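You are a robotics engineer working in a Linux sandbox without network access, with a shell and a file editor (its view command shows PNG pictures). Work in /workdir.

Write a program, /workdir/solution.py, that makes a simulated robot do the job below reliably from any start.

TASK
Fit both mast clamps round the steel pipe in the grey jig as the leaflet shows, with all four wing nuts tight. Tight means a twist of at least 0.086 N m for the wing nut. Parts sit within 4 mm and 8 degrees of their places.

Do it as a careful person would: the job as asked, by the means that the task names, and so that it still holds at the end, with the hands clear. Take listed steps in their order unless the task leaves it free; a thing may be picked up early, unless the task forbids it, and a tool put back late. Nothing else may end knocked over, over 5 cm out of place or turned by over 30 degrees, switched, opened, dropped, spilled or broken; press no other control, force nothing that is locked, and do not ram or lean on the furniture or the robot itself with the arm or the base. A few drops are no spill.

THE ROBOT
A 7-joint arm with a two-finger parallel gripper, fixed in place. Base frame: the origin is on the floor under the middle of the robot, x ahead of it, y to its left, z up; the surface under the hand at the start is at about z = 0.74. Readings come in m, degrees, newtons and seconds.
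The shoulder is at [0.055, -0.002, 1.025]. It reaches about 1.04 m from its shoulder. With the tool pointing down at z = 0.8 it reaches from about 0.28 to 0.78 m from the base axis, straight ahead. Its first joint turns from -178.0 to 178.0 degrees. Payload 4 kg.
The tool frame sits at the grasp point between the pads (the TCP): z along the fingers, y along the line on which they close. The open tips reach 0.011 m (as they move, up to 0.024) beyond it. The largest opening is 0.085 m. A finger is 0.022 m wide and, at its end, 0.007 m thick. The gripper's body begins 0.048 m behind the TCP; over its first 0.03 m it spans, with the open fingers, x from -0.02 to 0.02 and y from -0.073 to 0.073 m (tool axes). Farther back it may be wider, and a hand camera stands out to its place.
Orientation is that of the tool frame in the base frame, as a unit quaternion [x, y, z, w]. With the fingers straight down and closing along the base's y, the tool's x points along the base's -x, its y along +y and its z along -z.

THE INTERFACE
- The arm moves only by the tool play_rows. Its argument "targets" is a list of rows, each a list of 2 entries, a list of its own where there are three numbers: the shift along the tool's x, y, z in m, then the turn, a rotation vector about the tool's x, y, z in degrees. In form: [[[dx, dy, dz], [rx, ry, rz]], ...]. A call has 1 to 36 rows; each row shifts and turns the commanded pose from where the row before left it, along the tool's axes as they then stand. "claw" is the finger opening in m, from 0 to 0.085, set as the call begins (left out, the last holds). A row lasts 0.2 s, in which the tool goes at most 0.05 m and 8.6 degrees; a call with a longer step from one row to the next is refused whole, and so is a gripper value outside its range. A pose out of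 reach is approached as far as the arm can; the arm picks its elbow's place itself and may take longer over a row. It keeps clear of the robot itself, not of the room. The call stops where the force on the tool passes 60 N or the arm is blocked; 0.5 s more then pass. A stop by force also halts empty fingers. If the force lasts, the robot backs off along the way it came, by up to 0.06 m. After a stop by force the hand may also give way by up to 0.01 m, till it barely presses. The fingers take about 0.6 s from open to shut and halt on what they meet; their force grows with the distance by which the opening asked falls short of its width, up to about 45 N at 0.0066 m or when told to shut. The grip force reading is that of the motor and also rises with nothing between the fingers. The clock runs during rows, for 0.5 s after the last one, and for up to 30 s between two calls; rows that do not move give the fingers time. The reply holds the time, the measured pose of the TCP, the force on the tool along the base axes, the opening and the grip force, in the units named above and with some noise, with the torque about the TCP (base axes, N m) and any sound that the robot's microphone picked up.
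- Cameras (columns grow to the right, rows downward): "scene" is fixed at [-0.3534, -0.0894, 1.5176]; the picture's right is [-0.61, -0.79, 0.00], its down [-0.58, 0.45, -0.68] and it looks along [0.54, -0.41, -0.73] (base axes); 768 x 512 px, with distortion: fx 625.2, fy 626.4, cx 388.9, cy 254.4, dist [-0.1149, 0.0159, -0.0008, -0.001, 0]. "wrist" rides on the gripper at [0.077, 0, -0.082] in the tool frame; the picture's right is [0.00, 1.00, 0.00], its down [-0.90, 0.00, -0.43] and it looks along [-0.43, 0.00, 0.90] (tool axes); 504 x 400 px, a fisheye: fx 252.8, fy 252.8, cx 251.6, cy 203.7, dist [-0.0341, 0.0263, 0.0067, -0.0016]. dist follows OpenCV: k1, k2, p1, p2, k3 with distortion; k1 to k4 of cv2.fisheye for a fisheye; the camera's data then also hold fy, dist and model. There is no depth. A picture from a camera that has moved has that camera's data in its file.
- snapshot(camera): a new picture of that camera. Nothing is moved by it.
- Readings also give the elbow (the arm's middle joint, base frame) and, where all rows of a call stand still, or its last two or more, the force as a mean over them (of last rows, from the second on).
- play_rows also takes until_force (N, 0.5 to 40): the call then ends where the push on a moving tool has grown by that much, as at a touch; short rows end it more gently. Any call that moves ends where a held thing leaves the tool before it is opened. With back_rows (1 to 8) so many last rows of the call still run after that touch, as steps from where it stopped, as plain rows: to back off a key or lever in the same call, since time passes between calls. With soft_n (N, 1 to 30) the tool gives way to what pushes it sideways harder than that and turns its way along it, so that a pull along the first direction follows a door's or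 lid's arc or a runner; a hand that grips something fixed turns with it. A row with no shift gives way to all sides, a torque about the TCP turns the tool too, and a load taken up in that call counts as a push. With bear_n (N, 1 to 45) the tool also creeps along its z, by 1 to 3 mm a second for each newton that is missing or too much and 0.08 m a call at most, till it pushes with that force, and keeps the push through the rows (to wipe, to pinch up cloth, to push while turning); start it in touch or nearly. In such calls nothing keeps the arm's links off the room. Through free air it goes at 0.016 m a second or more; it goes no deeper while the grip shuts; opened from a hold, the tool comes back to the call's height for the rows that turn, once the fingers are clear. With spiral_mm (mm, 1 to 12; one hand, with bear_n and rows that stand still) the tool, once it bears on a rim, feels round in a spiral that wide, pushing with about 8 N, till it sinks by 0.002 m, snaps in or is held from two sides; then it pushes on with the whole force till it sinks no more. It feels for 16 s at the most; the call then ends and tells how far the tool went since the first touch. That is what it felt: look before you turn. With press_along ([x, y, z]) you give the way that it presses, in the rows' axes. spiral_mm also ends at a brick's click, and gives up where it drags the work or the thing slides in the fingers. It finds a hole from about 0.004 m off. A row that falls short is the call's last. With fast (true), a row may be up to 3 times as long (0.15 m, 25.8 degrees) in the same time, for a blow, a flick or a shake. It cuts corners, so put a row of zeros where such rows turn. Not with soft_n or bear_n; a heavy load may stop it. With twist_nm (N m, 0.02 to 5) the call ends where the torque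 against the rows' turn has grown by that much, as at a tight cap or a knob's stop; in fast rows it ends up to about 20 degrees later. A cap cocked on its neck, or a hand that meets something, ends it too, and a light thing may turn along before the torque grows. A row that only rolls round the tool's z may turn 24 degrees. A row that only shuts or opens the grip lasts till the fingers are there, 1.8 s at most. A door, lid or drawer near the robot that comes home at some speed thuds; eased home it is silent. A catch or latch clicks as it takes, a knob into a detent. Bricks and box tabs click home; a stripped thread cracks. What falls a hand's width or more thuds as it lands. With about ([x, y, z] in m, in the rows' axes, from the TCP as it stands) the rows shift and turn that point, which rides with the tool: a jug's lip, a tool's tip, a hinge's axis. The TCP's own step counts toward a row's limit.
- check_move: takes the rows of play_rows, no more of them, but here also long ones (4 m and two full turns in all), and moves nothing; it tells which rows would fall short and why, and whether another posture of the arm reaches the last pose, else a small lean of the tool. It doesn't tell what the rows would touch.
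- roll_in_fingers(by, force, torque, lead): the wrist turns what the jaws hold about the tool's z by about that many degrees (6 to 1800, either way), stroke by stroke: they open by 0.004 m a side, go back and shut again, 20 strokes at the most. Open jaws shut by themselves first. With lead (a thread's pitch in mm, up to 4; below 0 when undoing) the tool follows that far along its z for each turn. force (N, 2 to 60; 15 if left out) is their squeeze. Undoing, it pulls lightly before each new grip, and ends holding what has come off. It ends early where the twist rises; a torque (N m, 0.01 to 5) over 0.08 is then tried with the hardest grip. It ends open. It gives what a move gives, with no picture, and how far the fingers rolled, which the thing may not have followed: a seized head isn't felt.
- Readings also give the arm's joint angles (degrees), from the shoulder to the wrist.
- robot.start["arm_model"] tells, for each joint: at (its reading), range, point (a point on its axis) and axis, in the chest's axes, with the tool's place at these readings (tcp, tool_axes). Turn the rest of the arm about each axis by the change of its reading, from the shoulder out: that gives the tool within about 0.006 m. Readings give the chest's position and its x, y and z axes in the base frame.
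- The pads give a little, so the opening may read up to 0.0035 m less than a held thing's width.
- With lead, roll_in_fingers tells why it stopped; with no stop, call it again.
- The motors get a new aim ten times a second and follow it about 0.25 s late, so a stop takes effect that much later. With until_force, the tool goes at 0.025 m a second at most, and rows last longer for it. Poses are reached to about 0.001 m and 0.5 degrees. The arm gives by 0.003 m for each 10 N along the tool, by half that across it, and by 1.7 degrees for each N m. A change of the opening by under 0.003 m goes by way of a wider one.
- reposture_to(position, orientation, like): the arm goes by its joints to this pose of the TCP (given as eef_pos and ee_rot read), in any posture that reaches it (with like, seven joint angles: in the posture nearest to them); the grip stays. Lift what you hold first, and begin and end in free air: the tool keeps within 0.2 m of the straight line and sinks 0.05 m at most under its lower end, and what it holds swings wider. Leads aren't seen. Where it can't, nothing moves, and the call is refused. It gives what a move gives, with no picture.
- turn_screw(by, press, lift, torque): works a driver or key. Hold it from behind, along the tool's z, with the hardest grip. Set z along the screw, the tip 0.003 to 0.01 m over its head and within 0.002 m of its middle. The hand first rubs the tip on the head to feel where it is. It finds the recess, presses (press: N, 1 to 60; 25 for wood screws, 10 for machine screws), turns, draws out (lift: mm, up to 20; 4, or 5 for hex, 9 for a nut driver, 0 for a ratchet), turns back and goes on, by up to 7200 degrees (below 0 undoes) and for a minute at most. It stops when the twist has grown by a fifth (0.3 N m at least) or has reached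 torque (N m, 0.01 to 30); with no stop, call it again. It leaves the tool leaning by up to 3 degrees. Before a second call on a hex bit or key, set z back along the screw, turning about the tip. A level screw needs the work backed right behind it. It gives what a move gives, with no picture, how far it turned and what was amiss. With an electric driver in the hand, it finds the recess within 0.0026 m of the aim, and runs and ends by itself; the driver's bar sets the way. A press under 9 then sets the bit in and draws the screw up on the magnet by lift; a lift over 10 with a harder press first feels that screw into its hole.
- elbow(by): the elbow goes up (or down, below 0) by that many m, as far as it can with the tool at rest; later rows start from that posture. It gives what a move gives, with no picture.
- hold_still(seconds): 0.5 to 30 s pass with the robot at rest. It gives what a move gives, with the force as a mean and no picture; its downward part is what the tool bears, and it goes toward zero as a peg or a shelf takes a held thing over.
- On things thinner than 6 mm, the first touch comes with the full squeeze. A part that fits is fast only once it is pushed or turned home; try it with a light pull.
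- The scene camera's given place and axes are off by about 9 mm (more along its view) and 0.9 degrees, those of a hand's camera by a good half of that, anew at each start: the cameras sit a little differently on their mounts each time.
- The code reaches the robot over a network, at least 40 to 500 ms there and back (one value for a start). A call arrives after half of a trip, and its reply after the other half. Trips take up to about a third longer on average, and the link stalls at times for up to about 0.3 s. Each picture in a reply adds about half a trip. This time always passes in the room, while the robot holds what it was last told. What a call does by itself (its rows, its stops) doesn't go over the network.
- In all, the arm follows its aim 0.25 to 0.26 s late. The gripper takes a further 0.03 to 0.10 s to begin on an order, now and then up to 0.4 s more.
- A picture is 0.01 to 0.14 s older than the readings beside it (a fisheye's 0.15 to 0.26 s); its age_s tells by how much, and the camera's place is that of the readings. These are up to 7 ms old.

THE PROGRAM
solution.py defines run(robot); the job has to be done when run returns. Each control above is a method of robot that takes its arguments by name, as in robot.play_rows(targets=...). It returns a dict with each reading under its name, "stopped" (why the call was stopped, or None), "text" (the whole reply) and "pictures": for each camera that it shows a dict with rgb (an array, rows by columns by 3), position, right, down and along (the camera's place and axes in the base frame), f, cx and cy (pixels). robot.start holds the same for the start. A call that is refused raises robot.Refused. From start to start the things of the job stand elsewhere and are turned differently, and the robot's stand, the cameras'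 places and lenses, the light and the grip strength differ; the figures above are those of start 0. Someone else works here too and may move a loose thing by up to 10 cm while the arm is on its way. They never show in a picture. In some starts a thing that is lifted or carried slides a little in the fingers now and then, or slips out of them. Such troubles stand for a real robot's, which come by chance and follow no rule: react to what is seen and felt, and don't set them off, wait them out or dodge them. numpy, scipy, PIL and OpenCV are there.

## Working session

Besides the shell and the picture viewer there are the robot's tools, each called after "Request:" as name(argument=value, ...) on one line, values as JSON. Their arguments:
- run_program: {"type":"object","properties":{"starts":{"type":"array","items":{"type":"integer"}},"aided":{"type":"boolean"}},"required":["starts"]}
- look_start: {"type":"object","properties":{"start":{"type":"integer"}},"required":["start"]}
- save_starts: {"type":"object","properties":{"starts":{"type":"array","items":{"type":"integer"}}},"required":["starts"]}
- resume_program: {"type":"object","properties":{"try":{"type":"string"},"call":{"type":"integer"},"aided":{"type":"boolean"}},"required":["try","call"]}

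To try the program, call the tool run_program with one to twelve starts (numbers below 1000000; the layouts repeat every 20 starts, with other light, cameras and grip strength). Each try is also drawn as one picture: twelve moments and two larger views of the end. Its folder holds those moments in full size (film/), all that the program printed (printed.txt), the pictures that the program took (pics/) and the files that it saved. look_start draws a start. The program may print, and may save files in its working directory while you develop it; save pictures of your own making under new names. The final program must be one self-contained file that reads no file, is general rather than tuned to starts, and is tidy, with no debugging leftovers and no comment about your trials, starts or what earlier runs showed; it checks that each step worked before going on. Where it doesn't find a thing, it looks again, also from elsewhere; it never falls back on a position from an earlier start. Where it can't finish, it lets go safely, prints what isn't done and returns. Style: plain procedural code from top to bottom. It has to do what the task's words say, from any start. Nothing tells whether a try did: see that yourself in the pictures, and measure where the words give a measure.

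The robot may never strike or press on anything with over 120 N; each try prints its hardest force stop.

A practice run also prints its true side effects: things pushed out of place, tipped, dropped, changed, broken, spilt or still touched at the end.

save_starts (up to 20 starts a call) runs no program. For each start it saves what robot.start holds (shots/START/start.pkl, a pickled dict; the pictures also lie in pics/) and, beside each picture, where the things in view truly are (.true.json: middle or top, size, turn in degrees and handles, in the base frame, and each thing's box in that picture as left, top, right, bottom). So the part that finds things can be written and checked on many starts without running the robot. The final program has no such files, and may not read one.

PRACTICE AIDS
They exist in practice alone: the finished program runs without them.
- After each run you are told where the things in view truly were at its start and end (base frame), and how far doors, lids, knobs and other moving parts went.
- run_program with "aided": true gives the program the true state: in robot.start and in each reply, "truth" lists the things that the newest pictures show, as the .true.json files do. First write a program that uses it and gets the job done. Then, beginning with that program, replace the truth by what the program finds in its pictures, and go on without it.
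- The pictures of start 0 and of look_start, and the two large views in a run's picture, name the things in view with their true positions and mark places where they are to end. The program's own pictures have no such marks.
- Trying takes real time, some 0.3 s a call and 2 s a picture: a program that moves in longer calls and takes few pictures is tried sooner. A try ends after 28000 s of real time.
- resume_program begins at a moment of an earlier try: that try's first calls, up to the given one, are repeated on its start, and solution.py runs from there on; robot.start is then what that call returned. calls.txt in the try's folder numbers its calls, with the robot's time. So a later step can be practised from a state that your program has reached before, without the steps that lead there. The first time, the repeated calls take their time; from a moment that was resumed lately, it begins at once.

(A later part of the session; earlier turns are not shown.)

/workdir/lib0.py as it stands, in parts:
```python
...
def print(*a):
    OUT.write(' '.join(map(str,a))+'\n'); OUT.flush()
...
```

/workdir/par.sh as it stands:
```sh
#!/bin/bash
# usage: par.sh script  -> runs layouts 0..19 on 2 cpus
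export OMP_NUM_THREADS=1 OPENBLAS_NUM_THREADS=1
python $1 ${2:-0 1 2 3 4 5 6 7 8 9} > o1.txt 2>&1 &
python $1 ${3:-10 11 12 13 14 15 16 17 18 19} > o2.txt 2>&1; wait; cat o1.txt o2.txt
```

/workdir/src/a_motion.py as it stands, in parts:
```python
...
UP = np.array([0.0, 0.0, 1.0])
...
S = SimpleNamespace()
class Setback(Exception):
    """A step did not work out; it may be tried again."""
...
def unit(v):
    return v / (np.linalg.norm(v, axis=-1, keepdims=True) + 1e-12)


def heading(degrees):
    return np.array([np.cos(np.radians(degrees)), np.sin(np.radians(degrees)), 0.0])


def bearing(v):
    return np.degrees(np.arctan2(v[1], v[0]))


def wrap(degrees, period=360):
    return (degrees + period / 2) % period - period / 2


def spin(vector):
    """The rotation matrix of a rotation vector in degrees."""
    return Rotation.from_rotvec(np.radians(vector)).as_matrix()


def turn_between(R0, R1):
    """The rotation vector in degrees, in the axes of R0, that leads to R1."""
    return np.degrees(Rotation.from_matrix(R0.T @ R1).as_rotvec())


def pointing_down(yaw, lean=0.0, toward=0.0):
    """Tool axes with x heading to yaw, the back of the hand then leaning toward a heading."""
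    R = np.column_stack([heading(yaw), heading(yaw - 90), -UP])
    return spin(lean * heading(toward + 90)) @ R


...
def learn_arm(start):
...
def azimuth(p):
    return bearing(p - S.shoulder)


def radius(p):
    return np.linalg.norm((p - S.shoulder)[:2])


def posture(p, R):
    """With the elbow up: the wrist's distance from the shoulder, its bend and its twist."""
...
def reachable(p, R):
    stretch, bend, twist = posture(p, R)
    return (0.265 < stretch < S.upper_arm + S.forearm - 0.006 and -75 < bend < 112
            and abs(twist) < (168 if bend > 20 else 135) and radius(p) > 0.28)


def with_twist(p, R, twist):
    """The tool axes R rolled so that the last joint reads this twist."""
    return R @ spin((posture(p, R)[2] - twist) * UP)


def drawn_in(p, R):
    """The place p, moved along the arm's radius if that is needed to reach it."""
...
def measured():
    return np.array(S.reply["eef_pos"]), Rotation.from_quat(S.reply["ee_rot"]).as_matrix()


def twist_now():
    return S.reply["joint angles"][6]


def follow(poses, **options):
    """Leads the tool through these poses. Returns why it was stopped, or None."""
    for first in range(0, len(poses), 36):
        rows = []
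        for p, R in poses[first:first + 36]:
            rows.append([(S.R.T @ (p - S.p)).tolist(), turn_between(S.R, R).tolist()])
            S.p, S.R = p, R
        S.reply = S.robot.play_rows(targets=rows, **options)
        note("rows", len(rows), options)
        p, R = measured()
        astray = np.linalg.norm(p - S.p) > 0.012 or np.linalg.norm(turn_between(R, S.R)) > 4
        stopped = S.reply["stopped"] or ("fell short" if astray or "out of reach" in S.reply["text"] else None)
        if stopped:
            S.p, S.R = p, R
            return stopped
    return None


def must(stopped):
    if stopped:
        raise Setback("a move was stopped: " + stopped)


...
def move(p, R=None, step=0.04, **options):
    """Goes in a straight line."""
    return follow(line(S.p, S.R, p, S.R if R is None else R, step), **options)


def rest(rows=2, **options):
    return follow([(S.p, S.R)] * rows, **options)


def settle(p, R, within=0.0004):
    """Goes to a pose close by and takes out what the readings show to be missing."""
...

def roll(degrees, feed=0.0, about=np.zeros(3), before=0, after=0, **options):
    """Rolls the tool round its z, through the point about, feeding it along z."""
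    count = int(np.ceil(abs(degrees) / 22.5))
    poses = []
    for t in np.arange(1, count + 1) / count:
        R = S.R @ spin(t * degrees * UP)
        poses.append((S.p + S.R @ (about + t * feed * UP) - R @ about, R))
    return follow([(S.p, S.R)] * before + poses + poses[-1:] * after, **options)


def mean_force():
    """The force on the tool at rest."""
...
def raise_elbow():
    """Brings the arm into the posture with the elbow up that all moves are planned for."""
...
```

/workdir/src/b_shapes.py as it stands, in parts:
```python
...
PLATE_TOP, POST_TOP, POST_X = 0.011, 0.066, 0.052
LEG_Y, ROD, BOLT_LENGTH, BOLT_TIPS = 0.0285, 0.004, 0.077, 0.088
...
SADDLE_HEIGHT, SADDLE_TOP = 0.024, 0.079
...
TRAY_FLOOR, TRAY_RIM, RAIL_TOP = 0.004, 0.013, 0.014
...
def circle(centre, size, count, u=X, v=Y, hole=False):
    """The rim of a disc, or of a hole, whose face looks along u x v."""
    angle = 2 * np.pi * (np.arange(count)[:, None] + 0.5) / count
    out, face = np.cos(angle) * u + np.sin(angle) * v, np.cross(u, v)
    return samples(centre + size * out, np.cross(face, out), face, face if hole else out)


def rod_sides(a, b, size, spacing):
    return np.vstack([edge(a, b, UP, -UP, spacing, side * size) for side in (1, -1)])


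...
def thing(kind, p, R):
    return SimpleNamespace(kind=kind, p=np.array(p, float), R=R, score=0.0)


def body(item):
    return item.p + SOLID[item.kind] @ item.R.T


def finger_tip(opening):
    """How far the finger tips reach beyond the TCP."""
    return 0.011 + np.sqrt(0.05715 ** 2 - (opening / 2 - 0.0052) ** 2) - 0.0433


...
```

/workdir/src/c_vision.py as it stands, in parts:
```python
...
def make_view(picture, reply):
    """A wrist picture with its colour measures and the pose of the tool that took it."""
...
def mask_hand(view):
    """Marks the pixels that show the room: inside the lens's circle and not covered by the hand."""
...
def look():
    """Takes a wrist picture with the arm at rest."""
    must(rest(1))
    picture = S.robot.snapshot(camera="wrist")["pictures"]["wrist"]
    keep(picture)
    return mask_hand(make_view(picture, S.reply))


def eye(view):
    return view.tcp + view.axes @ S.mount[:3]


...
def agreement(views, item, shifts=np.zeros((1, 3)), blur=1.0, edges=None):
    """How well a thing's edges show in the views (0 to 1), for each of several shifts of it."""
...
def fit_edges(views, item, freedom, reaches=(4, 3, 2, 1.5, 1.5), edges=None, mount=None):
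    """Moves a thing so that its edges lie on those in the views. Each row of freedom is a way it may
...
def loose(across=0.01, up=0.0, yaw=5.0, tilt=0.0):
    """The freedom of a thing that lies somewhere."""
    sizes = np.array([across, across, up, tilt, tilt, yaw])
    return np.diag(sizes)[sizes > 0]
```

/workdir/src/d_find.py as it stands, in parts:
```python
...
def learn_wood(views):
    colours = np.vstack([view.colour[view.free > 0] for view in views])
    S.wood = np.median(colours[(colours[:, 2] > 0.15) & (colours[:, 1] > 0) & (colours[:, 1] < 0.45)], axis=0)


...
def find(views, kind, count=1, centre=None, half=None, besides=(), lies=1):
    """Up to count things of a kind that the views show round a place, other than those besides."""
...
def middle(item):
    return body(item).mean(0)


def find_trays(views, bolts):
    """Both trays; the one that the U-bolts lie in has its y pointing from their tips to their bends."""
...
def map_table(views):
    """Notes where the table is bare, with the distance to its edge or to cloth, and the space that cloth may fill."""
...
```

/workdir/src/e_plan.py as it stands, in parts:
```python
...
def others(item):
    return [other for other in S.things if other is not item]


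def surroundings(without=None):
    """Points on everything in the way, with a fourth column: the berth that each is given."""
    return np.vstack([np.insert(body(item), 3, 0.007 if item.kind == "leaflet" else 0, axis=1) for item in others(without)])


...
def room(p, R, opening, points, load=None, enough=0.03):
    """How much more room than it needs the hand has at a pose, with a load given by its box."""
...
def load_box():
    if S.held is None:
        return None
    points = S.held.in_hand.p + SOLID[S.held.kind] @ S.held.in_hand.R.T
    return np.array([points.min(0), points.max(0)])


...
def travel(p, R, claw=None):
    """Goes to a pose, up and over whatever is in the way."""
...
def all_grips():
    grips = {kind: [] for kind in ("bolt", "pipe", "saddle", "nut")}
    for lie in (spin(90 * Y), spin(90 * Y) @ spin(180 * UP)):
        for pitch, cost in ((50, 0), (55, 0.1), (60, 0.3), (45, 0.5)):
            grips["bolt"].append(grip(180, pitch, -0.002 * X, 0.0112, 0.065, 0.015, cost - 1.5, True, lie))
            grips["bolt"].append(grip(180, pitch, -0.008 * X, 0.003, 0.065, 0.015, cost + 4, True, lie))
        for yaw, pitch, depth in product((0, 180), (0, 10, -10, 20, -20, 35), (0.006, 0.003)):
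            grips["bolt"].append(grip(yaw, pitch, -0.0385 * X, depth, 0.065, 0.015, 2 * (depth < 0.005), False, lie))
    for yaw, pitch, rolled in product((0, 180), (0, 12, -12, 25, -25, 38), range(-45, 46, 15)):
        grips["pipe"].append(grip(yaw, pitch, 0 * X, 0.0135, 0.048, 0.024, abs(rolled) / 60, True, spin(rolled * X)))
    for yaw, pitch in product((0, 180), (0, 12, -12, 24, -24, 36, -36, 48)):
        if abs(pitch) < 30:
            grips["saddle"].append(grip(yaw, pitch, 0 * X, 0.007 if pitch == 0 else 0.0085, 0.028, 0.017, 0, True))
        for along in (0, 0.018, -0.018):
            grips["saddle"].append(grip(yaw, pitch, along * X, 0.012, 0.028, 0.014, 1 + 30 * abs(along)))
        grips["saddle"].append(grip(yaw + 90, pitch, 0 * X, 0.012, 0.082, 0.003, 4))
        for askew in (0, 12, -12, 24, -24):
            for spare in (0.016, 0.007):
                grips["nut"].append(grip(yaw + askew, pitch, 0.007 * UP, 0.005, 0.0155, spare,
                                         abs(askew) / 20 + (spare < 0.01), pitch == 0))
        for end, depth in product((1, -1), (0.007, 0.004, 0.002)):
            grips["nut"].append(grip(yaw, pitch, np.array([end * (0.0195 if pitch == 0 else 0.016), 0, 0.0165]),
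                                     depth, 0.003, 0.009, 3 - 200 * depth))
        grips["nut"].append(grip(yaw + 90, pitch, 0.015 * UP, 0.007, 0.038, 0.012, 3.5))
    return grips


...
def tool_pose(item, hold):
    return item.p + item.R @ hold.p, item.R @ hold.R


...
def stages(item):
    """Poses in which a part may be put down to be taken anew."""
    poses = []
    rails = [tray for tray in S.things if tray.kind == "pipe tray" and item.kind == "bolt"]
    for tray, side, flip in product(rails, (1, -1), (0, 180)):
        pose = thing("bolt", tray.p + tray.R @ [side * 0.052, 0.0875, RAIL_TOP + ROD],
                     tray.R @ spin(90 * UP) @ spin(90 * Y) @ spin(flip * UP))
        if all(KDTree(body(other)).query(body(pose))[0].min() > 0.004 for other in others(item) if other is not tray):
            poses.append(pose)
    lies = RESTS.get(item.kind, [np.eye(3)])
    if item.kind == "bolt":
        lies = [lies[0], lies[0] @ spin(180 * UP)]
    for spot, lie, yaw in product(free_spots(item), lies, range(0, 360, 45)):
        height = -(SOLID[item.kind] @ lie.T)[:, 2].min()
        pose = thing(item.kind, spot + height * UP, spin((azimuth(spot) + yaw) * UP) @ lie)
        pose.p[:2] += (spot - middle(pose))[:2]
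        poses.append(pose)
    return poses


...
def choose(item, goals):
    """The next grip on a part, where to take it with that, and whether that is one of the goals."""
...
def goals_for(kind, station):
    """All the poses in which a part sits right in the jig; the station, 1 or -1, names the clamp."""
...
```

```bash
cd /workdir && python - <<'E'
s=open('src/e_plan.py').read()
s=s.replace('''    for tray, side, flip in product(rails, (1, -1), (0, 180)):
        pose = thing("bolt", tray.p + tray.R @ [side * 0.052, 0.0875, RAIL_TOP + ROD],
                     tray.R @ spin(90 * UP) @ spin(90 * Y) @ spin(flip * UP))
''','''    for tray, side, yaw, flip in product(rails, (1, -1), (90, 78, 102), (0, 180)):
        R = tray.R @ spin(yaw * UP) @ spin(90 * Y) @ spin(flip * UP)
        pose = thing("bolt", tray.p + tray.R @ [side * 0.05, 0.0475, RAIL_TOP + ROD] + 0.0385 * R[:, 2], R)
''')
s=s.replace("for pitch, cost in ((50, 0), (55, 0.1), (60, 0.3), (45, 0.5)):","for pitch, cost in ((50, 0), (55, 0.3), (60, 0.6), (45, 0.5)):")
open('src/e_plan.py','w').write(s)
s=open('src/c_vision.py').read()
s=s.replace('''    picture = S.robot.snapshot(camera="wrist")["pictures"]["wrist"]
    keep(picture)
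    return mask_hand(make_view(picture, S.reply))''','''    shot = S.robot.snapshot(camera="wrist")
    keep(shot)
    return mask_hand(make_view(shot["pictures"]["wrist"], S.reply))''')
open('src/c_vision.py','w').write(s)
s=open('src/b_shapes.py').read()
s=s.replace("return SimpleNamespace(kind=kind, p=np.array(p, float), R=R, score=0.0)","return SimpleNamespace(kind=kind, p=np.array(p, float), R=R, score=0.0, fitted=False)")
open('src/b_shapes.py','w').write(s)
E
cat > src/f_look.py <<'E'


# ---------------------------------------------------------------- looking round

CAMERA = np.array([0.077, 0.0, -0.082])
COUNTS = {"pipe": 1, "saddle": 2, "bolt": 2, "nut": 4}


def of_kind(kind):
    return [item for item in S.things if item.kind == kind]


def lookalikes(kind, without=None):
    """The known things that could be mistaken for one of this kind."""
    return [item for item in others(without) if item.kind == "leaflet" or LOOKS[item.kind][0] == LOOKS[kind][0]]


def overview(offsets, reach=0.47):
    """Pictures from high up, at these headings from the middle of the work place."""
    views = []
    for offset in sorted(offsets, reverse=wrap(azimuth(S.p) - S.middle) > 0):
        a = S.middle + offset
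        p = S.shoulder + reach * heading(a)
        p[2] = S.table + 0.28
        travel(p, pointing_down(a, 35 if reach > 0.45 else 15, a + 180), claw=0.085)
        views.append(look())
    return views


def viewpoint(target, distance, twist, lean, toward):
    """The pose from which the camera has a place in full view, or None if the hand cannot be there."""
    a = azimuth(target)
    R = pointing_down(a + twist, lean, a + toward)
    p = target - R @ (CAMERA + distance * unit(np.array([-0.15, 0, 1])))
    p[2] = max(p[2], S.table + 0.075)
    near = drawn_in(p, R)
    if np.linalg.norm(near - p) < 0.06 and reachable(near, R):
        if room(near, R, 0.085, np.vstack([surroundings(S.held), S.cloth]), load_box()) > 0.012:
            return near, R
    return None


def look_at(target, distance=0.17, avoid=None):
    """A picture of a place from as steeply above as can be. With avoid, from elsewhere than that view."""
    options = []
    for twist, lean, further in product(range(-120, 121, 30), (0, 10, 20, 30, 40), (0, 0.04, 0.09)):
        options.append((abs(twist - twist_now()) / 100 + lean / 15 + 40 * further, distance + further, twist, lean, 180))
        options += [(cost + 0.3, *same, toward) for cost, *same, _ in options[-1:] for toward in (110, -110) if lean]
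    for _, *option in sorted(options):
        pose = viewpoint(target, *option)
        if pose is None:
            continue
        sight = unit(target - pose[0] - pose[1] @ CAMERA)
        if avoid is None or sight @ unit(target - eye(avoid)) < np.cos(np.radians(19)):
            travel(*pose, claw=None if S.held else 0.085)
            return look()
    raise Setback("no place to look from")


def look_twice(target, distance=0.17):
    first = look_at(target, distance)
    return [first, look_at(target, distance, first)]


def calibrate():
    """Finds the jig exactly, and with it how the camera really sits on the hand."""
    views = []
    for twist, lean, toward, distance in ((-150, 0, 0, 0.2), (-60, 25, -60, 0.21), (-60, 25, 180, 0.18), (30, 0, 0, 0.16),
                                          (30, 30, 90, 0.22), (120, 25, 120, 0.18), (150, 0, 0, 0.24), (150, 25, -90, 0.22)):
        for share, further in product((1, 0.6, 0.3), (0, 0.05)):
            pose = viewpoint(S.jig.p + PLATE_TOP * UP, distance + further, twist * share, lean, toward)
            if pose is not None:
                travel(*pose)
                views.append(look())
                break
    fit_edges(views, S.jig, loose(0.01, 0.01, 3), (16, 10, 6, 4, 3, 2, 1.5, 1.5), mount=np.array([0.005] * 3 + [0.01] * 3))
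    log("calibrated", len(views), S.mount, S.jig.p, S.jig.score)
    if len(views) < 4 or S.jig.score < 0.6:
        raise Setback("the jig does not show clearly")
    S.calibrated, S.table = True, S.jig.p[2]
    return views


def survey():
    """Finds the jig, the parts and what stands round them."""
    S.things, S.cloth, views = [], np.zeros((0, 4)), []
    for offsets in ((-40, -13, 13, 40), (-66, -27, 0, 27, 66)):
        views += overview(offsets)
        learn_wood(views)
        leaflet = find(views, "leaflet")
        jig = find(views, "jig", besides=leaflet)
        if leaflet and jig:
            break
    if not jig:
        raise Setback("the jig was not found")
    S.jig, S.things = jig[0], leaflet + jig
    map_table(views)
    views = [mask_hand(view) for view in views + calibrate()]
    map_table(views)
    leaflet = find(views, "leaflet") or leaflet
    S.things = leaflet + jig + find(views, "tray", 2)
    for kind, count in COUNTS.items():
        S.things += find(views, kind, count, besides=lookalikes(kind))
    S.things = [item for item in S.things if item.kind != "tray"] + find_trays(views, of_kind("bolt"))
    log("survey", [(t.kind, t.p.round(3).tolist(), round(t.score, 2)) for t in S.things])


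def search(kind):
    """Looks over the whole table for the parts of a kind that are not accounted for."""
    for offsets, reach in (((-40, -13, 13, 40), 0.47), ((-60, -30, 0, 30, 60), 0.4), ((-50, -25, 0, 25, 50), 0.56)):
        views = overview(offsets, reach)
        missing = COUNTS[kind] - len(of_kind(kind))
        found = find(views, kind, missing, besides=lookalikes(kind), lies=9)
        log("search", kind, [(t.p.round(3), round(t.merit, 2)) for t in found])
        if found:
            S.things += found
            return
    raise Setback(f"a {kind} was not found")


def locate(item):
    """Finds a loose part anew from close by. Returns the views that show it."""
    for _ in range(3):
        centre = middle(item)
        views = look_twice(centre, 0.2 if item.kind == "pipe" else 0.16)
        for half in (0.06, 0.17):
            found = find(views, item.kind, 1, centre, half, lookalikes(item.kind, item), lies=9)
            if found and (half > 0.1 or found[0].merit > 0.45):
                break
        else:
            break
        item.p, item.R, item.score = found[0].p, found[0].R, found[0].score
        scores = [agreement([view], item)[0] for view in views]
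        log("located", item.kind, item.p, round(found[0].merit, 2), np.round(scores, 2), versus(item))
        if np.linalg.norm(middle(item) - centre) < 0.03 and min(scores) > 0.4:
            return views
    S.things = others(item)
    raise Setback(f"the {item.kind} is not where it was")


def follow_jig(views):
    """Brings the pose of the jig, and of all that is in it, up to date."""
    jig = fit_edges(views, thing("jig", S.jig.p, S.jig.R), loose(0.003, 0, 1.5), (6, 4, 3, 2, 1.5))
    if jig.score < 0.4:
        found = find(views, "jig", 1, S.jig.p, 0.25, of_kind("leaflet"))
        if not found:
            raise Setback("the jig does not show clearly")
        jig = found[0]
        if jig.R[:, 0] @ S.jig.R[:, 0] < 0:
            jig.R = jig.R @ spin(180 * UP)
    turn, origin = jig.R @ S.jig.R.T, S.jig.p
    log("jig", (jig.p - origin) * 1e3, turn_between(S.jig.R, jig.R)[2].round(2), round(jig.score, 2))
    for item in S.things:
        if item.fitted or item is S.jig:
            item.p, item.R = jig.p + turn @ (item.p - origin), turn @ item.R


def leg_edges(length, tips=(LEG_Y * Y, -LEG_Y * Y)):
    """The ends of a U-bolt's legs."""
    return np.vstack([np.vstack([rod_sides(tip, tip - length * UP, ROD, 0.0015), circle(tip, 0.0036, 20)]) for tip in tips])


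def measure_legs(views, bolt, length):
    """Finds a U-bolt that stands in the jig by as much of its legs as shows."""
    edges = leg_edges(length)
    across, along = S.jig.R[:, 1], S.jig.R[:, 0]
    shifts = np.array([a * across + b * along for a in np.arange(-0.003, 0.0031, 0.0005) for b in (-0.0005, 0, 0.0005)])
    bolt.p = bolt.p + shifts[agreement(views, bolt, shifts, edges=edges).argmax()]
    none = np.zeros(3)
    freedom = np.array([np.r_[0.0015 * across, none], np.r_[0.0005 * along, none], np.r_[0.0005 * UP, none],
                        np.r_[none, 1.5 * along], np.r_[none, 0.4 * UP]])
    fit_edges(views, bolt, freedom, (2, 1.5, 1.5), edges)
    log("legs", ((bolt.p - S.jig.p) @ S.jig.R * 1e3).round(1), (bolt.R[:, 2] @ S.jig.R).round(3), round(bolt.score, 2), versus(bolt))
E
cat > src/g_hand.py <<'E'


# ---------------------------------------------------------------- taking and putting

def nudge(shift, step=0.04, **options):
    """Goes by a shift from the commanded pose."""
    return move(S.p + shift, step=step, **options)


def feel(shift, force, step=0.004):
    """Goes slowly by a shift, till something pushes back. Tells whether it did."""
    start, axes = S.p, S.R
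    stopped = nudge(shift, step, until_force=force)
    if stopped and "as much as was asked" not in stopped:
        raise Setback("a move was stopped: " + stopped)
    if stopped:
        S.p, S.R = start + unit(shift) * ((S.p - start) @ unit(shift)), axes
    return bool(stopped)


def carried(item):
    """The pose of a held part, as the hand stands now."""
    p, R = measured()
    return thing(item.kind, p + R @ item.in_hand.p, R @ item.in_hand.R)


def hand_for(item, goal):
    """The pose of the tool that brings a held part to a goal."""
    R = goal.R @ item.in_hand.R.T
    return goal.p - R @ item.in_hand.p, R


def check_hold(item, view):
    """Makes sure that a part is still in the hand, and notes how it has slid there."""
    before = carried(item)
    before.score = agreement([view], before)[0]
    x, y, z = view.tool.T
    pads = view.tcp + (finger_tip(view.opening) - 0.005) * z
    none = np.zeros(3)
    freedom = [np.r_[0.002 * x, none], np.r_[0.002 * z, none], np.r_[0.0003 * y, none],
               np.r_[np.radians(4) * np.cross(y, before.p - pads), 4 * y]]
    if item.kind == "nut":
        freedom.append(np.r_[none, 4 * before.R[:, 2]])
    steps = np.arange(-0.008, 0.0081, 0.001)
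    shifts = np.array([a * x + b * z for a, b in product(steps, steps)])
    trials = []
    for pitch in range(-24, 25, 4):
        trial = thing(item.kind, pads + spin(pitch * y) @ (before.p - pads), spin(pitch * y) @ before.R)
        scores = agreement([view], trial, shifts, 2.0) - 3 * np.linalg.norm(shifts, axis=1) - 0.001 * abs(pitch)
        trial.p, trial.score = trial.p + shifts[scores.argmax()], scores.max()
        trials.append(trial)
    trials = sorted(trials, key=lambda t: -t.score)[:2] + [thing(item.kind, before.p, before.R)]
    best = max((fit_edges([view], trial, np.array(freedom), (3, 2, 1.5, 1.5)) for trial in trials), key=lambda t: t.score)
    log("hold", item.kind, view.opening, round(before.score, 2), round(best.score, 2), ((best.p - before.p) @ view.tool * 1e3).round(1),
        (turn_between(before.R, best.R) @ before.R.T @ view.tool).round(1), versus(before))
    if abs(view.opening - item.hold.width) > 0.004 or best.score < 0.25:
        raise Setback(f"the {item.kind} is not in the hand as it should be")
    if best.score > before.score + 0.15:
        item.in_hand = thing(item.kind, (best.p - view.tcp) @ view.tool, view.tool.T @ best.R)


def take(item, hold, views):
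    """Grips a part that these views show, and lifts it."""
    p, R = tool_pose(item, hold)
    travel(p - 0.045 * R[:, 2], R, claw=max(hold.opening, 0.05))
    view = look()
    score = item.score
    fit_edges(views + [view], item, loose(0.002, 0.001, 3, 1))
    log("before grip", item.kind, round(item.score, 2), round(agreement([view], item)[0], 2), versus(item))
    if agreement([view], item)[0] < 0.45 * score:
        raise Setback(f"the {item.kind} has moved")
    p, R = tool_pose(item, hold)
    must(rest(2, claw=hold.opening))
    settle(p - 0.022 * R[:, 2], R)
    if feel(0.021 * R[:, 2], 4):
        must(nudge(-0.03 * R[:, 2]))
        raise Setback(f"the fingers met something beside the {item.kind}")
    settle(p, R)
    must(rest(3, claw=max(0, hold.width - 0.01)))
    item.hold, item.in_hand = hold, thing(item.kind, -hold.R.T @ hold.p, hold.R.T)
    S.held = item
    lifted = S.p + 0.035 * UP
    must(move(drawn_in(lifted, S.R), step=0.015))
    check_hold(item, look())


def release(item):
    """Opens the fingers and draws the hand back."""
    at = carried(item)
    must(rest(3, claw=item.hold.opening))
    item.p, item.R, S.held = at.p, at.R, None
    must(nudge(-0.03 * S.R[:, 2], 0.012))


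def hover(item, goal, height):
    """Carries a held part to a height over a goal. Returns a view from there."""
    p, R = hand_for(item, goal)
    travel(drawn_in(p + height * UP, R), R)
    view = look()
    check_hold(item, view)
    return view


def lower(item, goal, height, force):
    """Lowers a held part onto a goal from a height, till it touches. Returns how far above the goal that is."""
    p, R = hand_for(item, goal)
    settle(p + height * UP, R)
    touched = feel(-(height + 0.003) * UP, force)
    short = measured()[0][2] - p[2]
    log("lowered", item.kind, touched, round(short * 1e3, 1), S.reply["ft_force"])
    return short


def put_down(item, pose):
    """Sets a held part down in a free place."""
    hover(item, pose, 0.04)
    if lower(item, pose, 0.01, 3) > 0.006:
        raise Setback(f"something is in the way of the {item.kind}")
    release(item)
E
cat > src/h_job.py <<'E'


# ---------------------------------------------------------------- the job

def fetch(kind, station):
    """Gets a loose part of a kind into the hand in a grip that it can be fitted with. Returns it and its goal."""
    for _ in range(4):
        if all(item.fitted for item in of_kind(kind)):
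            search(kind)
        item = min((item for item in of_kind(kind) if not item.fitted), key=lambda item: radius(item.p) - getattr(item, "handled", 0))
        views = locate(item)
        goals = [] if kind == "nut" else goals_for(kind, station)
        hold, pose, final = choose(item, goals)
        log("chosen", kind, hold.width, round(S.cost, 1), final, np.round(posture(*tool_pose(item, hold)), 2))
        item.handled = 1
        take(item, hold, views)
        if final:
            item.variant = next((index for index, goal in enumerate(goals) if goal is pose), None)
            return item
        put_down(item, pose)
    raise Setback(f"no good grip on the {kind}")


def fit_bolt(station):
    bolt = S.held or fetch("bolt", station)
    follow_jig([hover(bolt, goals_for("bolt", station)[bolt.variant], 0.085)])
    goal = goals_for("bolt", station)[bolt.variant]
    if lower(bolt, goal, 0.05, 6) > 0.003:
        raise Setback("the U-bolt does not go into the posts")
    release(bolt)
    bolt.p, bolt.R, bolt.fitted = goal.p, goal.R, True
    S.bolts[station] = bolt
    views = look_twice(bolt.p, 0.15)
    follow_jig(views)
    measure_legs(views, bolt, 0.02)


def fit_pipe():
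    pipe = S.held or fetch("pipe", 0)
    follow_jig([hover(pipe, goals_for("pipe", 0)[pipe.variant], 0.085)])
    goal = goals_for("pipe", 0)[pipe.variant]
    if lower(pipe, goal, 0.065, 8) > 0.003:
        raise Setback("the pipe does not go down between the legs")
    release(pipe)
    pipe.fitted = True
    views = look_twice(pipe.p, 0.2)
    follow_jig(views)
    fit_edges(views, pipe, loose(0.003, 0.002, 2, 1))
    log("pipe", ((pipe.p - S.jig.p) @ S.jig.R * 1e3).round(1), round(pipe.score, 2), versus(pipe))


def fit_saddle(station):
    bolt = S.bolts[station]
    if S.held is None:
        views = look_twice(bolt.p, 0.14)
        follow_jig(views)
        measure_legs(views, bolt, 0.02)
    saddle = S.held or fetch("saddle", station)
    follow_jig([hover(saddle, goals_for("saddle", station)[saddle.variant], 0.05)])
    goal = goals_for("saddle", station)[saddle.variant]
    goal.p[:2] = bolt.p[:2]
    if lower(saddle, goal, 0.016, 6) > 0.003:
        raise Setback("the saddle does not go over the legs")
    release(saddle)
    saddle.fitted = True
    S.saddles[station] = saddle


def upright_at(tip, twist):
    """Tool axes for working on a leg: straight down, or leaning as little as the reach allows."""
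    for lean in range(12):
        R = with_twist(tip, pointing_down(0, lean, azimuth(tip) + 180), twist)
        if reachable(tip + 0.035 * UP, R):
            break
    return with_twist(tip + 0.02 * UP, R, twist)


def leg_tip(station, side):
    bolt = S.bolts[station]
    return bolt.p + side * LEG_Y * np.sign(bolt.R[:, 1] @ S.jig.R[:, 1]) * bolt.R[:, 1]


def start_nut(station, side):
    """Sets a wing nut on a leg and turns it till a pull shows that the thread has taken."""
    bolt, saddle = S.bolts[station], S.saddles[station]
    if S.held is None:
        views = look_twice(bolt.p, 0.13)
        follow_jig(views)
        fit_edges(views, saddle, loose(0.001, 0.001, 1, 2))
        log("saddle", ((saddle.p - S.jig.p) @ S.jig.R * 1e3).round(1), (saddle.R[:, 2] @ S.jig.R).round(3), round(saddle.score, 2))
        measure_legs(views, bolt, 0.008)
    nut = S.held or fetch("nut", station)
    tip = leg_tip(station, side)
    R = upright_at(tip, 150)
    follow_jig([hover(nut, thing("nut", tip, R @ nut.in_hand.R), 0.03)])
    tip = leg_tip(station, side)
    for offset in (0 * X, 0.0012 * Y, -0.0012 * Y, 0.0012 * X, -0.0012 * X):
        foot = nut.in_hand.p
        p = tip + S.jig.R @ offset - R @ foot
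        settle(p + 0.004 * UP, R)
        free = mean_force()
        touched = feel(-0.008 * UP, 3, 0.001)
        log("touch", touched, ((carried(nut).p - tip) @ S.jig.R * 1e3).round(1), S.reply["ft_force"])
        must(nudge(-0.0008 * UP))
        stopped = roll(290, 0.001, foot, twist_nm=0.15)
        log("turned", stopped, ((carried(nut).p - tip) @ S.jig.R * 1e3).round(1), S.reply["ft_force"], S.reply["torque"])
        down = S.p
        must(nudge(0.003 * UP))
        pull = (free - mean_force())[2]
        log("pull", round(pull, 1), ((carried(nut).p - tip) @ S.jig.R * 1e3).round(1))
        if pull > 1.5:
            must(move(down + 0.001 * UP))
            at = carried(nut)
            must(rest(3, claw=0.048))
            nut.p, nut.R, nut.fitted, S.held = at.p, at.R, True, None
            S.nuts[station, side] = nut
            return nut
        must(nudge(0.004 * UP))
        must(roll(-290, 0, foot))
    raise Setback("the wing nut does not take the thread")


FORK, WIDE, SLACK = 0.019, 0.048, 36


def fork_pose(nut):
    """The pose in which the fingers, loosely round a nut, just meet its wings; from there it can be turned furthest."""
    R = upright_at(nut.p, 0)
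    behind = wrap(bearing(nut.R[:, 0]) - SLACK - bearing(R[:, 0]) - 45, 180) + 45
    R = R @ spin(-behind * UP)
    return nut.p + 0.007 * UP - finger_tip(FORK) * R[:, 2], R


def stroke(nut, degrees, torque, step=22.5):
    """Turns a nut by its wings, once. Tells whether the twist rose by this torque."""
    p, R = fork_pose(nut)
    back = wrap(turn_between(S.R, R)[2] - twist_now() + posture(p, R)[2]) + twist_now() - posture(p, R)[2]
    must(roll(back, claw=WIDE, before=2))
    settle(p, R, 0.001)
    degrees = min(degrees, posture(p, R)[2] + 150)
    stopped = roll(degrees, degrees / 360 * 0.00125, claw=FORK, before=3, twist_nm=torque, step=step)
    if stopped and "torque" not in stopped and "twist" not in stopped:
        raise Setback("a move was stopped: " + stopped)
    turned = (bearing(R[:, 0]) - bearing(measured()[1][:, 0]) + 30) % 360 - 30
    nut.R = spin(-turned * UP) @ nut.R
    nut.p = nut.p - turned / 360 * 0.00125 * UP
    log("stroke", round(turned), stopped, S.reply["torque"], S.reply["ft_force"], round((nut.p[2] - S.table) * 1e3, 1))
    return bool(stopped)


def reach_nut(nut):
    p, R = fork_pose(nut)
    travel(p - 0.03 * R[:, 2], R, claw=WIDE)
    settle(p - 0.018 * R[:, 2], R)
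    if feel(0.018 * R[:, 2], 4):
        raise Setback("the fingers met something beside the wing nut")


def leave_nut():
    must(roll(-12))
    must(rest(2, claw=WIDE))
    must(nudge(-0.03 * S.R[:, 2], 0.015))


def run_down(nut, gap):
    """Turns a nut down till it meets the saddle, or till it is a gap short of that."""
    for _ in range(20):
        if nut.p[2] < S.table + SADDLE_TOP + gap or stroke(nut, 180, 0.06):
            return
    raise Setback("the wing nut turns without end")


def tighten(nut):
    for _ in range(6):
        if stroke(nut, 180, 0.17, 8):
            return
    raise Setback("the wing nut does not get tight")


def fit_nut(station, side):
    nut = start_nut(station, side)
    run_down(nut, 0.0015 if side == 1 else -0.004)
    leave_nut()


def tighten_nut(station, side):
    nut = S.nuts[station, side]
    reach_nut(nut)
    tighten(nut)
    leave_nut()


def recover():
    """Gets the hand out into free air."""
    if S.held is not None and abs(S.reply["opening"] - S.held.hold.width) > 0.004:
        S.things, S.held = others(S.held), None
    move(drawn_in(S.p + 0.05 * UP, S.R), step=0.015)


def attempt(step, *arguments):
    for _ in range(4):
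        try:
            log("##", step.__name__, arguments, S.reply["time_s"])
            step(*arguments)
            return True
        except Setback as setback:
            print(S.reply["time_s"], setback)
            log("SETBACK", setback)
            recover()
    return False


def run(robot):
    S.robot, S.reply, S.held, S.calibrated, S.table = robot, robot.start, None, False, 0.74
    S.bolts, S.saddles, S.nuts = {}, {}, {}
    S.p, S.R = measured()
    learn_arm(robot.start)
    view = make_view(robot.start["pictures"]["wrist"], robot.start)
    S.mount = np.r_[view.axes.T @ view.tool @ CAMERA, 0, 0, 0]
    scene = robot.start["pictures"]["scene"]
    along = np.array(scene["along"])
    S.middle = azimuth(scene["position"] + along * (S.table - scene["position"][2]) / along[2])
    raise_elbow()
    legs = list(product((1, -1), repeat=2))
    steps = [(survey,), (fit_bolt, 1), (fit_bolt, -1), (fit_pipe,), (fit_saddle, 1), (fit_saddle, -1)]
    steps += [(fit_nut, *leg) for leg in legs] + [(tighten_nut, *leg) for leg in legs + legs]
    for step in steps[:STOP]:
        if not attempt(*step):
            print("Not done:", step[0].__name__)
            break
    recover()
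    print("end", S.reply["time_s"])
E
python - <<'E'
s=open('/workdir/src/a_motion.py').read()
s=s.replace('''def roll(degrees, feed=0.0, about=np.zeros(3), before=0, after=0, **options):''','''def roll(degrees, feed=0.0, about=np.zeros(3), before=0, step=22.5, **options):''').replace("count = int(np.ceil(abs(degrees) / 22.5))","count = max(1, int(np.ceil(abs(degrees) / step)))").replace("poses + poses[-1:] * after, **options)","poses, **options)")
open('/workdir/src/a_motion.py','w').write(s)
E
cat > src/dbg.py <<'E'


import pickle as _pickle, traceback as _tb
_OUT = open('out.txt', 'w'); _ROWS = open('rows.txt', 'w')
LOG = []; TRUTH = [None]
def log(*a):
    with np.printoptions(precision=4, suppress=True, linewidth=200):
        s = ' '.join(map(str, a)).replace('np.float64', '') + '\n'
    _OUT.write('%.0f p%d ' % (S.reply['time_s'], len(LOG) - 1) + s); _OUT.flush(); _ROWS.write(s)
def note(*a):
    r = S.reply; p, R = measured()
    extra = ' | '.join(l for l in r['text'].split('\n') if l.split(':')[0] not in ('time_s','eef_pos','ee_rot','ft_force','torque','opening','finger_force','joint angles','elbow','chest position','chest axes',"joints allow a turn about the tool's z of"))
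    with np.printoptions(precision=4, suppress=True, linewidth=200):
        _ROWS.write(' '.join(map(str, ('   ', r['time_s'], *a, r['eef_pos'], 'e', ((p - S.p) * 1e3).round(1), turn_between(S.R, R).round(1), 'F', r['ft_force'], r['torque'], 'op', r['opening'], 'q', np.round(r['joint angles']).astype(int), np.round(posture(p, R), 2), extra))) + '\n'); _ROWS.flush()
def keep(shot):
    TRUTH[0] = shot.get('truth')
    pic = dict(shot['pictures']['wrist']); pic.pop('rgb')
    LOG.append(dict(pic=pic, r={k: v for k, v in S.reply.items() if k != 'pictures'}, truth=shot.get('truth'), mount=S.mount.copy(), held=S.held and (S.held.kind, S.held.in_hand.p, S.held.in_hand.R),
                    things=[(t.kind, t.p.copy(), t.R.copy(), t.fitted) for t in getattr(S, 'things', [])]))
def versus(item):
    name = {'nut': 'wing nut', 'saddle': 'pipe saddle', 'bolt': 'u-bolt', 'pipe': 'short steel pipe'}[item.kind]
    c = item.p + item.R @ {'nut': .0095 * UP, 'saddle': -.012 * UP, 'bolt': -.0385 * UP, 'pipe': 0 * UP}[item.kind]
    T = [t for t in TRUTH[0] or [] if t['name'] == name]
    if not T: return ''
    t = min(T, key=lambda t: np.linalg.norm(c - t['centre']))
    return 'vs %s tilt %s' % (((c - t['centre']) * 1e3).round(1), t['tilt'])
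_run = run
def run(robot):
    try: _run(robot)
    except Exception:
        log(_tb.format_exc()); print(_tb.format_exc()[-400:])
    _pickle.dump(dict(LOG=LOG, S={k: v for k, v in vars(S).items() if k not in ('robot', 'reply')}), open('log.pkl', 'wb'))
E
cat > build.py <<'E'
import glob,sys,re
src=''.join(open(f).read() for f in sorted(glob.glob('/workdir/src/[a-z]_*.py')))
stop=sys.argv[1] if len(sys.argv)>1 else '99'
open('/workdir/solution.py','w').write(src+open('/workdir/src/dbg.py').read()+'\nSTOP=%s\n'%stop)
compile(open('/workdir/solution.py').read(),'s','exec')
E
python build.py 6; python -m pyflakes solution.py 2>/dev/null
```

```text
(no output)
```

Request:
run_program(starts=[20,21,22,23], aided=true)

```text
start 20: the program ran to its end; ended at 0 s after 0 calls; force stops 0; side effects: none; picture: runs/018_start20/film.png
truly, at the start (base frame, m): grey clamp jig middle [0.159, -0.514, 0.773], turned 143.0 degrees; short steel pipe middle [0.449, -0.653, 0.77], turned -170.0 degrees; u-bolt middle [0.483, -0.545, 0.758], turned 100.0 degrees; pipe saddle middle [-0.113, -0.641, 0.756], turned -34.0 degrees; u-bolt middle [0.38, -0.563, 0.758], turned 100.0 degrees; pipe saddle middle [-0.045, -0.403, 0.752], turned 54.0 degrees; wing nut middle [0.004, -0.477, 0.75], turned 99.0 degrees; wing nut middle [-0.094, -0.47, 0.75], turned 13.0 degrees; wing nut middle [0.008, -0.708, 0.75], turned -143.0 degrees; wing nut middle [-0.188, -0.626, 0.754], turned -93.0 degrees; red saddle tray middle [-0.13, -0.608, 0.746], turned 180.0 degrees
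truly, at the end (base frame, m): grey clamp jig middle [0.159, -0.514, 0.773], turned 143.0 degrees; short steel pipe middle [0.449, -0.653, 0.77], turned -170.0 degrees; u-bolt middle [0.483, -0.545, 0.758], turned 100.0 degrees; pipe saddle middle [-0.113, -0.641, 0.756], turned -34.0 degrees; u-bolt middle [0.38, -0.563, 0.758], turned 100.0 degrees; pipe saddle middle [-0.045, -0.403, 0.752], turned 54.0 degrees; wing nut middle [0.004, -0.477, 0.75], turned 99.0 degrees; wing nut middle [-0.094, -0.47, 0.75], turned 13.0 degrees; wing nut middle [0.008, -0.708, 0.75], turned -143.0 degrees; wing nut middle [-0.188, -0.626, 0.754], turned -93.0 degrees; red saddle tray middle [-0.13, -0.608, 0.746], turned 180.0 degrees
^^^^^^^^^^^^^^^^^^^^^^^^^^^^^^^^^^^^^^^^^^^^^^^^^^^^^^^^^^^^^^^^^
    return _nx.concatenate(arrs, 0, dtype=dtype, casting=casting)
           ~~~~~~~~~~~~~~~^^^^^^^^^^^^^^^^^^^^^^^^^^^^^^^^^^^^^^^
ValueError: need at least one array to concatenate

start 21: the program ran to its end; ended at 7 s after 1 calls; force stops 0; side effects: none; picture: runs/018_start21/film.png
truly, at the start (base frame, m): grey clamp jig middle [0.678, -0.095, 0.773], turned -90.0 degrees; short steel pipe middle [0.535, 0.115, 0.764], turned 91.0 degrees; u-bolt middle [0.67, 0.241, 0.758], turned 179.0 degrees; pipe saddle middle [0.571, -0.519, 0.752], turned 81.0 degrees; u-bolt middle [0.668, 0.137, 0.758], turned 179.0 degrees; pipe saddle middle [0.628, -0.346, 0.754], turned 85.0 degrees; wing nut middle [0.775, -0.176, 0.75], turned 93.0 degrees; wing nut middle [0.778, -0.116, 0.75], turned -86.0 degrees; wing nut middle [0.554, -0.13, 0.75], turned -26.0 degrees; wing nut middle [0.643, -0.29, 0.754], turned -8.0 degrees; red pipe tray middle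 [0.715, 0.188, 0.749], turned -91.0 degrees
truly, at the end (base frame, m): grey clamp jig middle [0.678, -0.095, 0.773], turned -90.0 degrees; short steel pipe middle [0.535, 0.115, 0.764], turned 91.0 degrees; u-bolt middle [0.67, 0.241, 0.758], turned 179.0 degrees; pipe saddle middle [0.571, -0.519, 0.752], turned 81.0 degrees; u-bolt middle [0.668, 0.137, 0.758], turned 179.0 degrees; pipe saddle middle [0.628, -0.346, 0.754], turned 85.0 degrees; wing nut middle [0.775, -0.176, 0.75], turned 93.0 degrees; wing nut middle [0.778, -0.116, 0.75], turned -86.0 degrees; wing nut middle [0.554, -0.13, 0.75], turned -26.0 degrees; wing nut middle [0.643, -0.29, 0.754], turned -8.0 degrees; red pipe tray middle [0.715, 0.188, 0.749], turned -91.0 degrees
^^^^^^^^^^^^^^^^^^^^^^^^^^^^^^^^^^^^^^^^^^^^^^^^^^^^^^^^^^^^^^^^^
    return _nx.concatenate(arrs, 0, dtype=dtype, casting=casting)
           ~~~~~~~~~~~~~~~^^^^^^^^^^^^^^^^^^^^^^^^^^^^^^^^^^^^^^^
ValueError: need at least one array to concatenate

start 22: the program ran to its end; ended at 0 s after 0 calls; force stops 0; side effects: none; picture: runs/018_start22/film.png
truly, at the start (base frame, m): grey clamp jig middle [0.52, -0.143, 0.773], turned 154.0 degrees; short steel pipe middle [0.695, 0.194, 0.77], turned -84.0 degrees; u-bolt middle [0.59, 0.235, 0.758], turned -174.0 degrees; pipe saddle middle [0.709, -0.105, 0.752], turned 23.0 degrees; u-bolt middle [0.6, 0.132, 0.758], turned -174.0 degrees; pipe saddle middle [0.463, -0.358, 0.752], turned 157.0 degrees; wing nut middle [0.628, 0.017, 0.75], turned -124.0 degrees; wing nut middle [0.525, -0.277, 0.75], turned 127.0 degrees; wing nut middle [0.788, -0.442, 0.75], turned -105.0 degrees; wing nut middle [0.557, -0.529, 0.75], turned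 1.0 degrees; red pipe tray middle [0.64, 0.188, 0.749], turned -84.0 degrees
truly, at the end (base frame, m): grey clamp jig middle [0.52, -0.143, 0.773], turned 154.0 degrees; short steel pipe middle [0.695, 0.194, 0.77], turned -84.0 degrees; u-bolt middle [0.59, 0.235, 0.758], turned -174.0 degrees; pipe saddle middle [0.709, -0.105, 0.752], turned 23.0 degrees; u-bolt middle [0.6, 0.132, 0.758], turned -174.0 degrees; pipe saddle middle [0.463, -0.358, 0.752], turned 157.0 degrees; wing nut middle [0.628, 0.017, 0.75], turned -124.0 degrees; wing nut middle [0.525, -0.277, 0.75], turned 127.0 degrees; wing nut middle [0.788, -0.442, 0.75], turned -105.0 degrees; wing nut middle [0.557, -0.529, 0.75], turned 1.0 degrees; red pipe tray middle [0.64, 0.188, 0.749], turned -84.0 degrees
^^^^^^^^^^^^^^^^^^^^^^^^^^^^^^^^^^^^^^^^^^^^^^^^^^^^^^^^^^^^^^^^^
    return _nx.concatenate(arrs, 0, dtype=dtype, casting=casting)
           ~~~~~~~~~~~~~~~^^^^^^^^^^^^^^^^^^^^^^^^^^^^^^^^^^^^^^^
ValueError: need at least one array to concatenate

start 23: the program ran to its end; ended at 3 s after 1 calls; force stops 0; side effects: none; picture: runs/018_start23/film.png
truly, at the start (base frame, m): grey clamp jig middle [0.54, 0.133, 0.773], turned -178.0 degrees; short steel pipe middle [0.693, 0.335, 0.77], turned -92.0 degrees; u-bolt middle [0.594, 0.389, 0.758], turned 178.0 degrees; pipe saddle middle [0.592, -0.389, 0.752], turned 91.0 degrees; u-bolt middle [0.591, 0.285, 0.758], turned 178.0 degrees; pipe saddle middle [0.673, -0.257, 0.756], turned -100.0 degrees; wing nut middle [0.622, -0.029, 0.75], turned -84.0 degrees; wing nut middle [0.81, -0.211, 0.75], turned 95.0 degrees; wing nut middle [0.5, -0.048, 0.75], turned -72.0 degrees; wing nut middle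 [0.727, 0.009, 0.75], turned -144.0 degrees; red pipe tray middle [0.639, 0.336, 0.749], turned -92.0 degrees
truly, at the end (base frame, m): grey clamp jig middle [0.54, 0.133, 0.773], turned -178.0 degrees; short steel pipe middle [0.693, 0.335, 0.77], turned -92.0 degrees; u-bolt middle [0.594, 0.389, 0.758], turned 178.0 degrees; pipe saddle middle [0.592, -0.389, 0.752], turned 91.0 degrees; u-bolt middle [0.591, 0.285, 0.758], turned 178.0 degrees; pipe saddle middle [0.673, -0.257, 0.756], turned -100.0 degrees; wing nut middle [0.622, -0.029, 0.75], turned -84.0 degrees; wing nut middle [0.81, -0.211, 0.75], turned 95.0 degrees; wing nut middle [0.5, -0.048, 0.75], turned -72.0 degrees; wing nut middle [0.727, 0.009, 0.75], turned -144.0 degrees; red pipe tray middle [0.639, 0.336, 0.749], turned -92.0 degrees
^^^^^^^^^^^^^^^^^^^^^^^^^^^^^^^^^^^^^^^^^^^^^^^^^^^^^^^^^^^^^^^^^
    return _nx.concatenate(arrs, 0, dtype=dtype, casting=casting)
           ~~~~~~~~~~~~~~~^^^^^^^^^^^^^^^^^^^^^^^^^^^^^^^^^^^^^^^
ValueError: need at least one array to concatenate
```

```bash
cd /workdir && python - <<'E'
s=open('src/e_plan.py').read()
s=s.replace('''    return np.vstack([np.insert(body(item), 3, 0.007 if item.kind == "leaflet" else 0, axis=1) for item in others(without)])''','''    bodies = [np.insert(body(item), 3, 0.007 if item.kind == "leaflet" else 0, axis=1) for item in others(without)]
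    return np.vstack(bodies + [np.zeros((0, 4))])''')
open('src/e_plan.py','w').write(s)
E
python build.py 6
```

```text
(no output)
```

Request:
run_program(starts=[20], aided=true)

```text
start 20: the program ran to its end; ended at 1046 s after 629 calls; force stops 0; side effects: none; picture: runs/019_start20/film.png
truly, at the start (base frame, m): grey clamp jig middle [0.159, -0.514, 0.773], turned 143.0 degrees; short steel pipe middle [0.449, -0.653, 0.77], turned -170.0 degrees; u-bolt middle [0.483, -0.545, 0.758], turned 100.0 degrees; pipe saddle middle [-0.113, -0.641, 0.756], turned -34.0 degrees; u-bolt middle [0.38, -0.563, 0.758], turned 100.0 degrees; pipe saddle middle [-0.045, -0.403, 0.752], turned 54.0 degrees; wing nut middle [0.004, -0.477, 0.75], turned 99.0 degrees; wing nut middle [-0.094, -0.47, 0.75], turned 13.0 degrees; wing nut middle [0.008, -0.708, 0.75], turned -143.0 degrees; wing nut middle [-0.188, -0.626, 0.754], turned -93.0 degrees; red saddle tray middle [-0.13, -0.608, 0.746], turned 180.0 degrees
truly, at the end (base frame, m): grey clamp jig middle [0.159, -0.514, 0.773], turned 143.0 degrees; short steel pipe middle [0.449, -0.653, 0.77], turned -170.0 degrees; u-bolt middle [0.478, -0.543, 0.758], turned -80.0 degrees; pipe saddle middle [-0.113, -0.641, 0.756], turned -34.0 degrees; u-bolt middle [0.117, -0.483, 0.79], turned -37.0 degrees; pipe saddle middle [-0.045, -0.403, 0.752], turned 54.0 degrees; wing nut middle [0.004, -0.477, 0.75], turned 99.0 degrees; wing nut middle [-0.094, -0.47, 0.75], turned 13.0 degrees; wing nut middle [0.008, -0.708, 0.75], turned -143.0 degrees; wing nut middle [-0.188, -0.626, 0.754], turned -93.0 degrees; red pipe tray middle [0.439, -0.599, 0.749], turned -170.0 degrees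; teal t-shirt middle [0.669, -0.727, 0.777]; mast clamps leaflet middle [0.155, -0.838, 0.873], turned 180.0 degrees
429.5 no good grip on the bolt
637.1 no good grip on the bolt
841.2 no good grip on the bolt
1041.7 no good grip on the bolt
Not done: fit_bolt
end 1046.0
```

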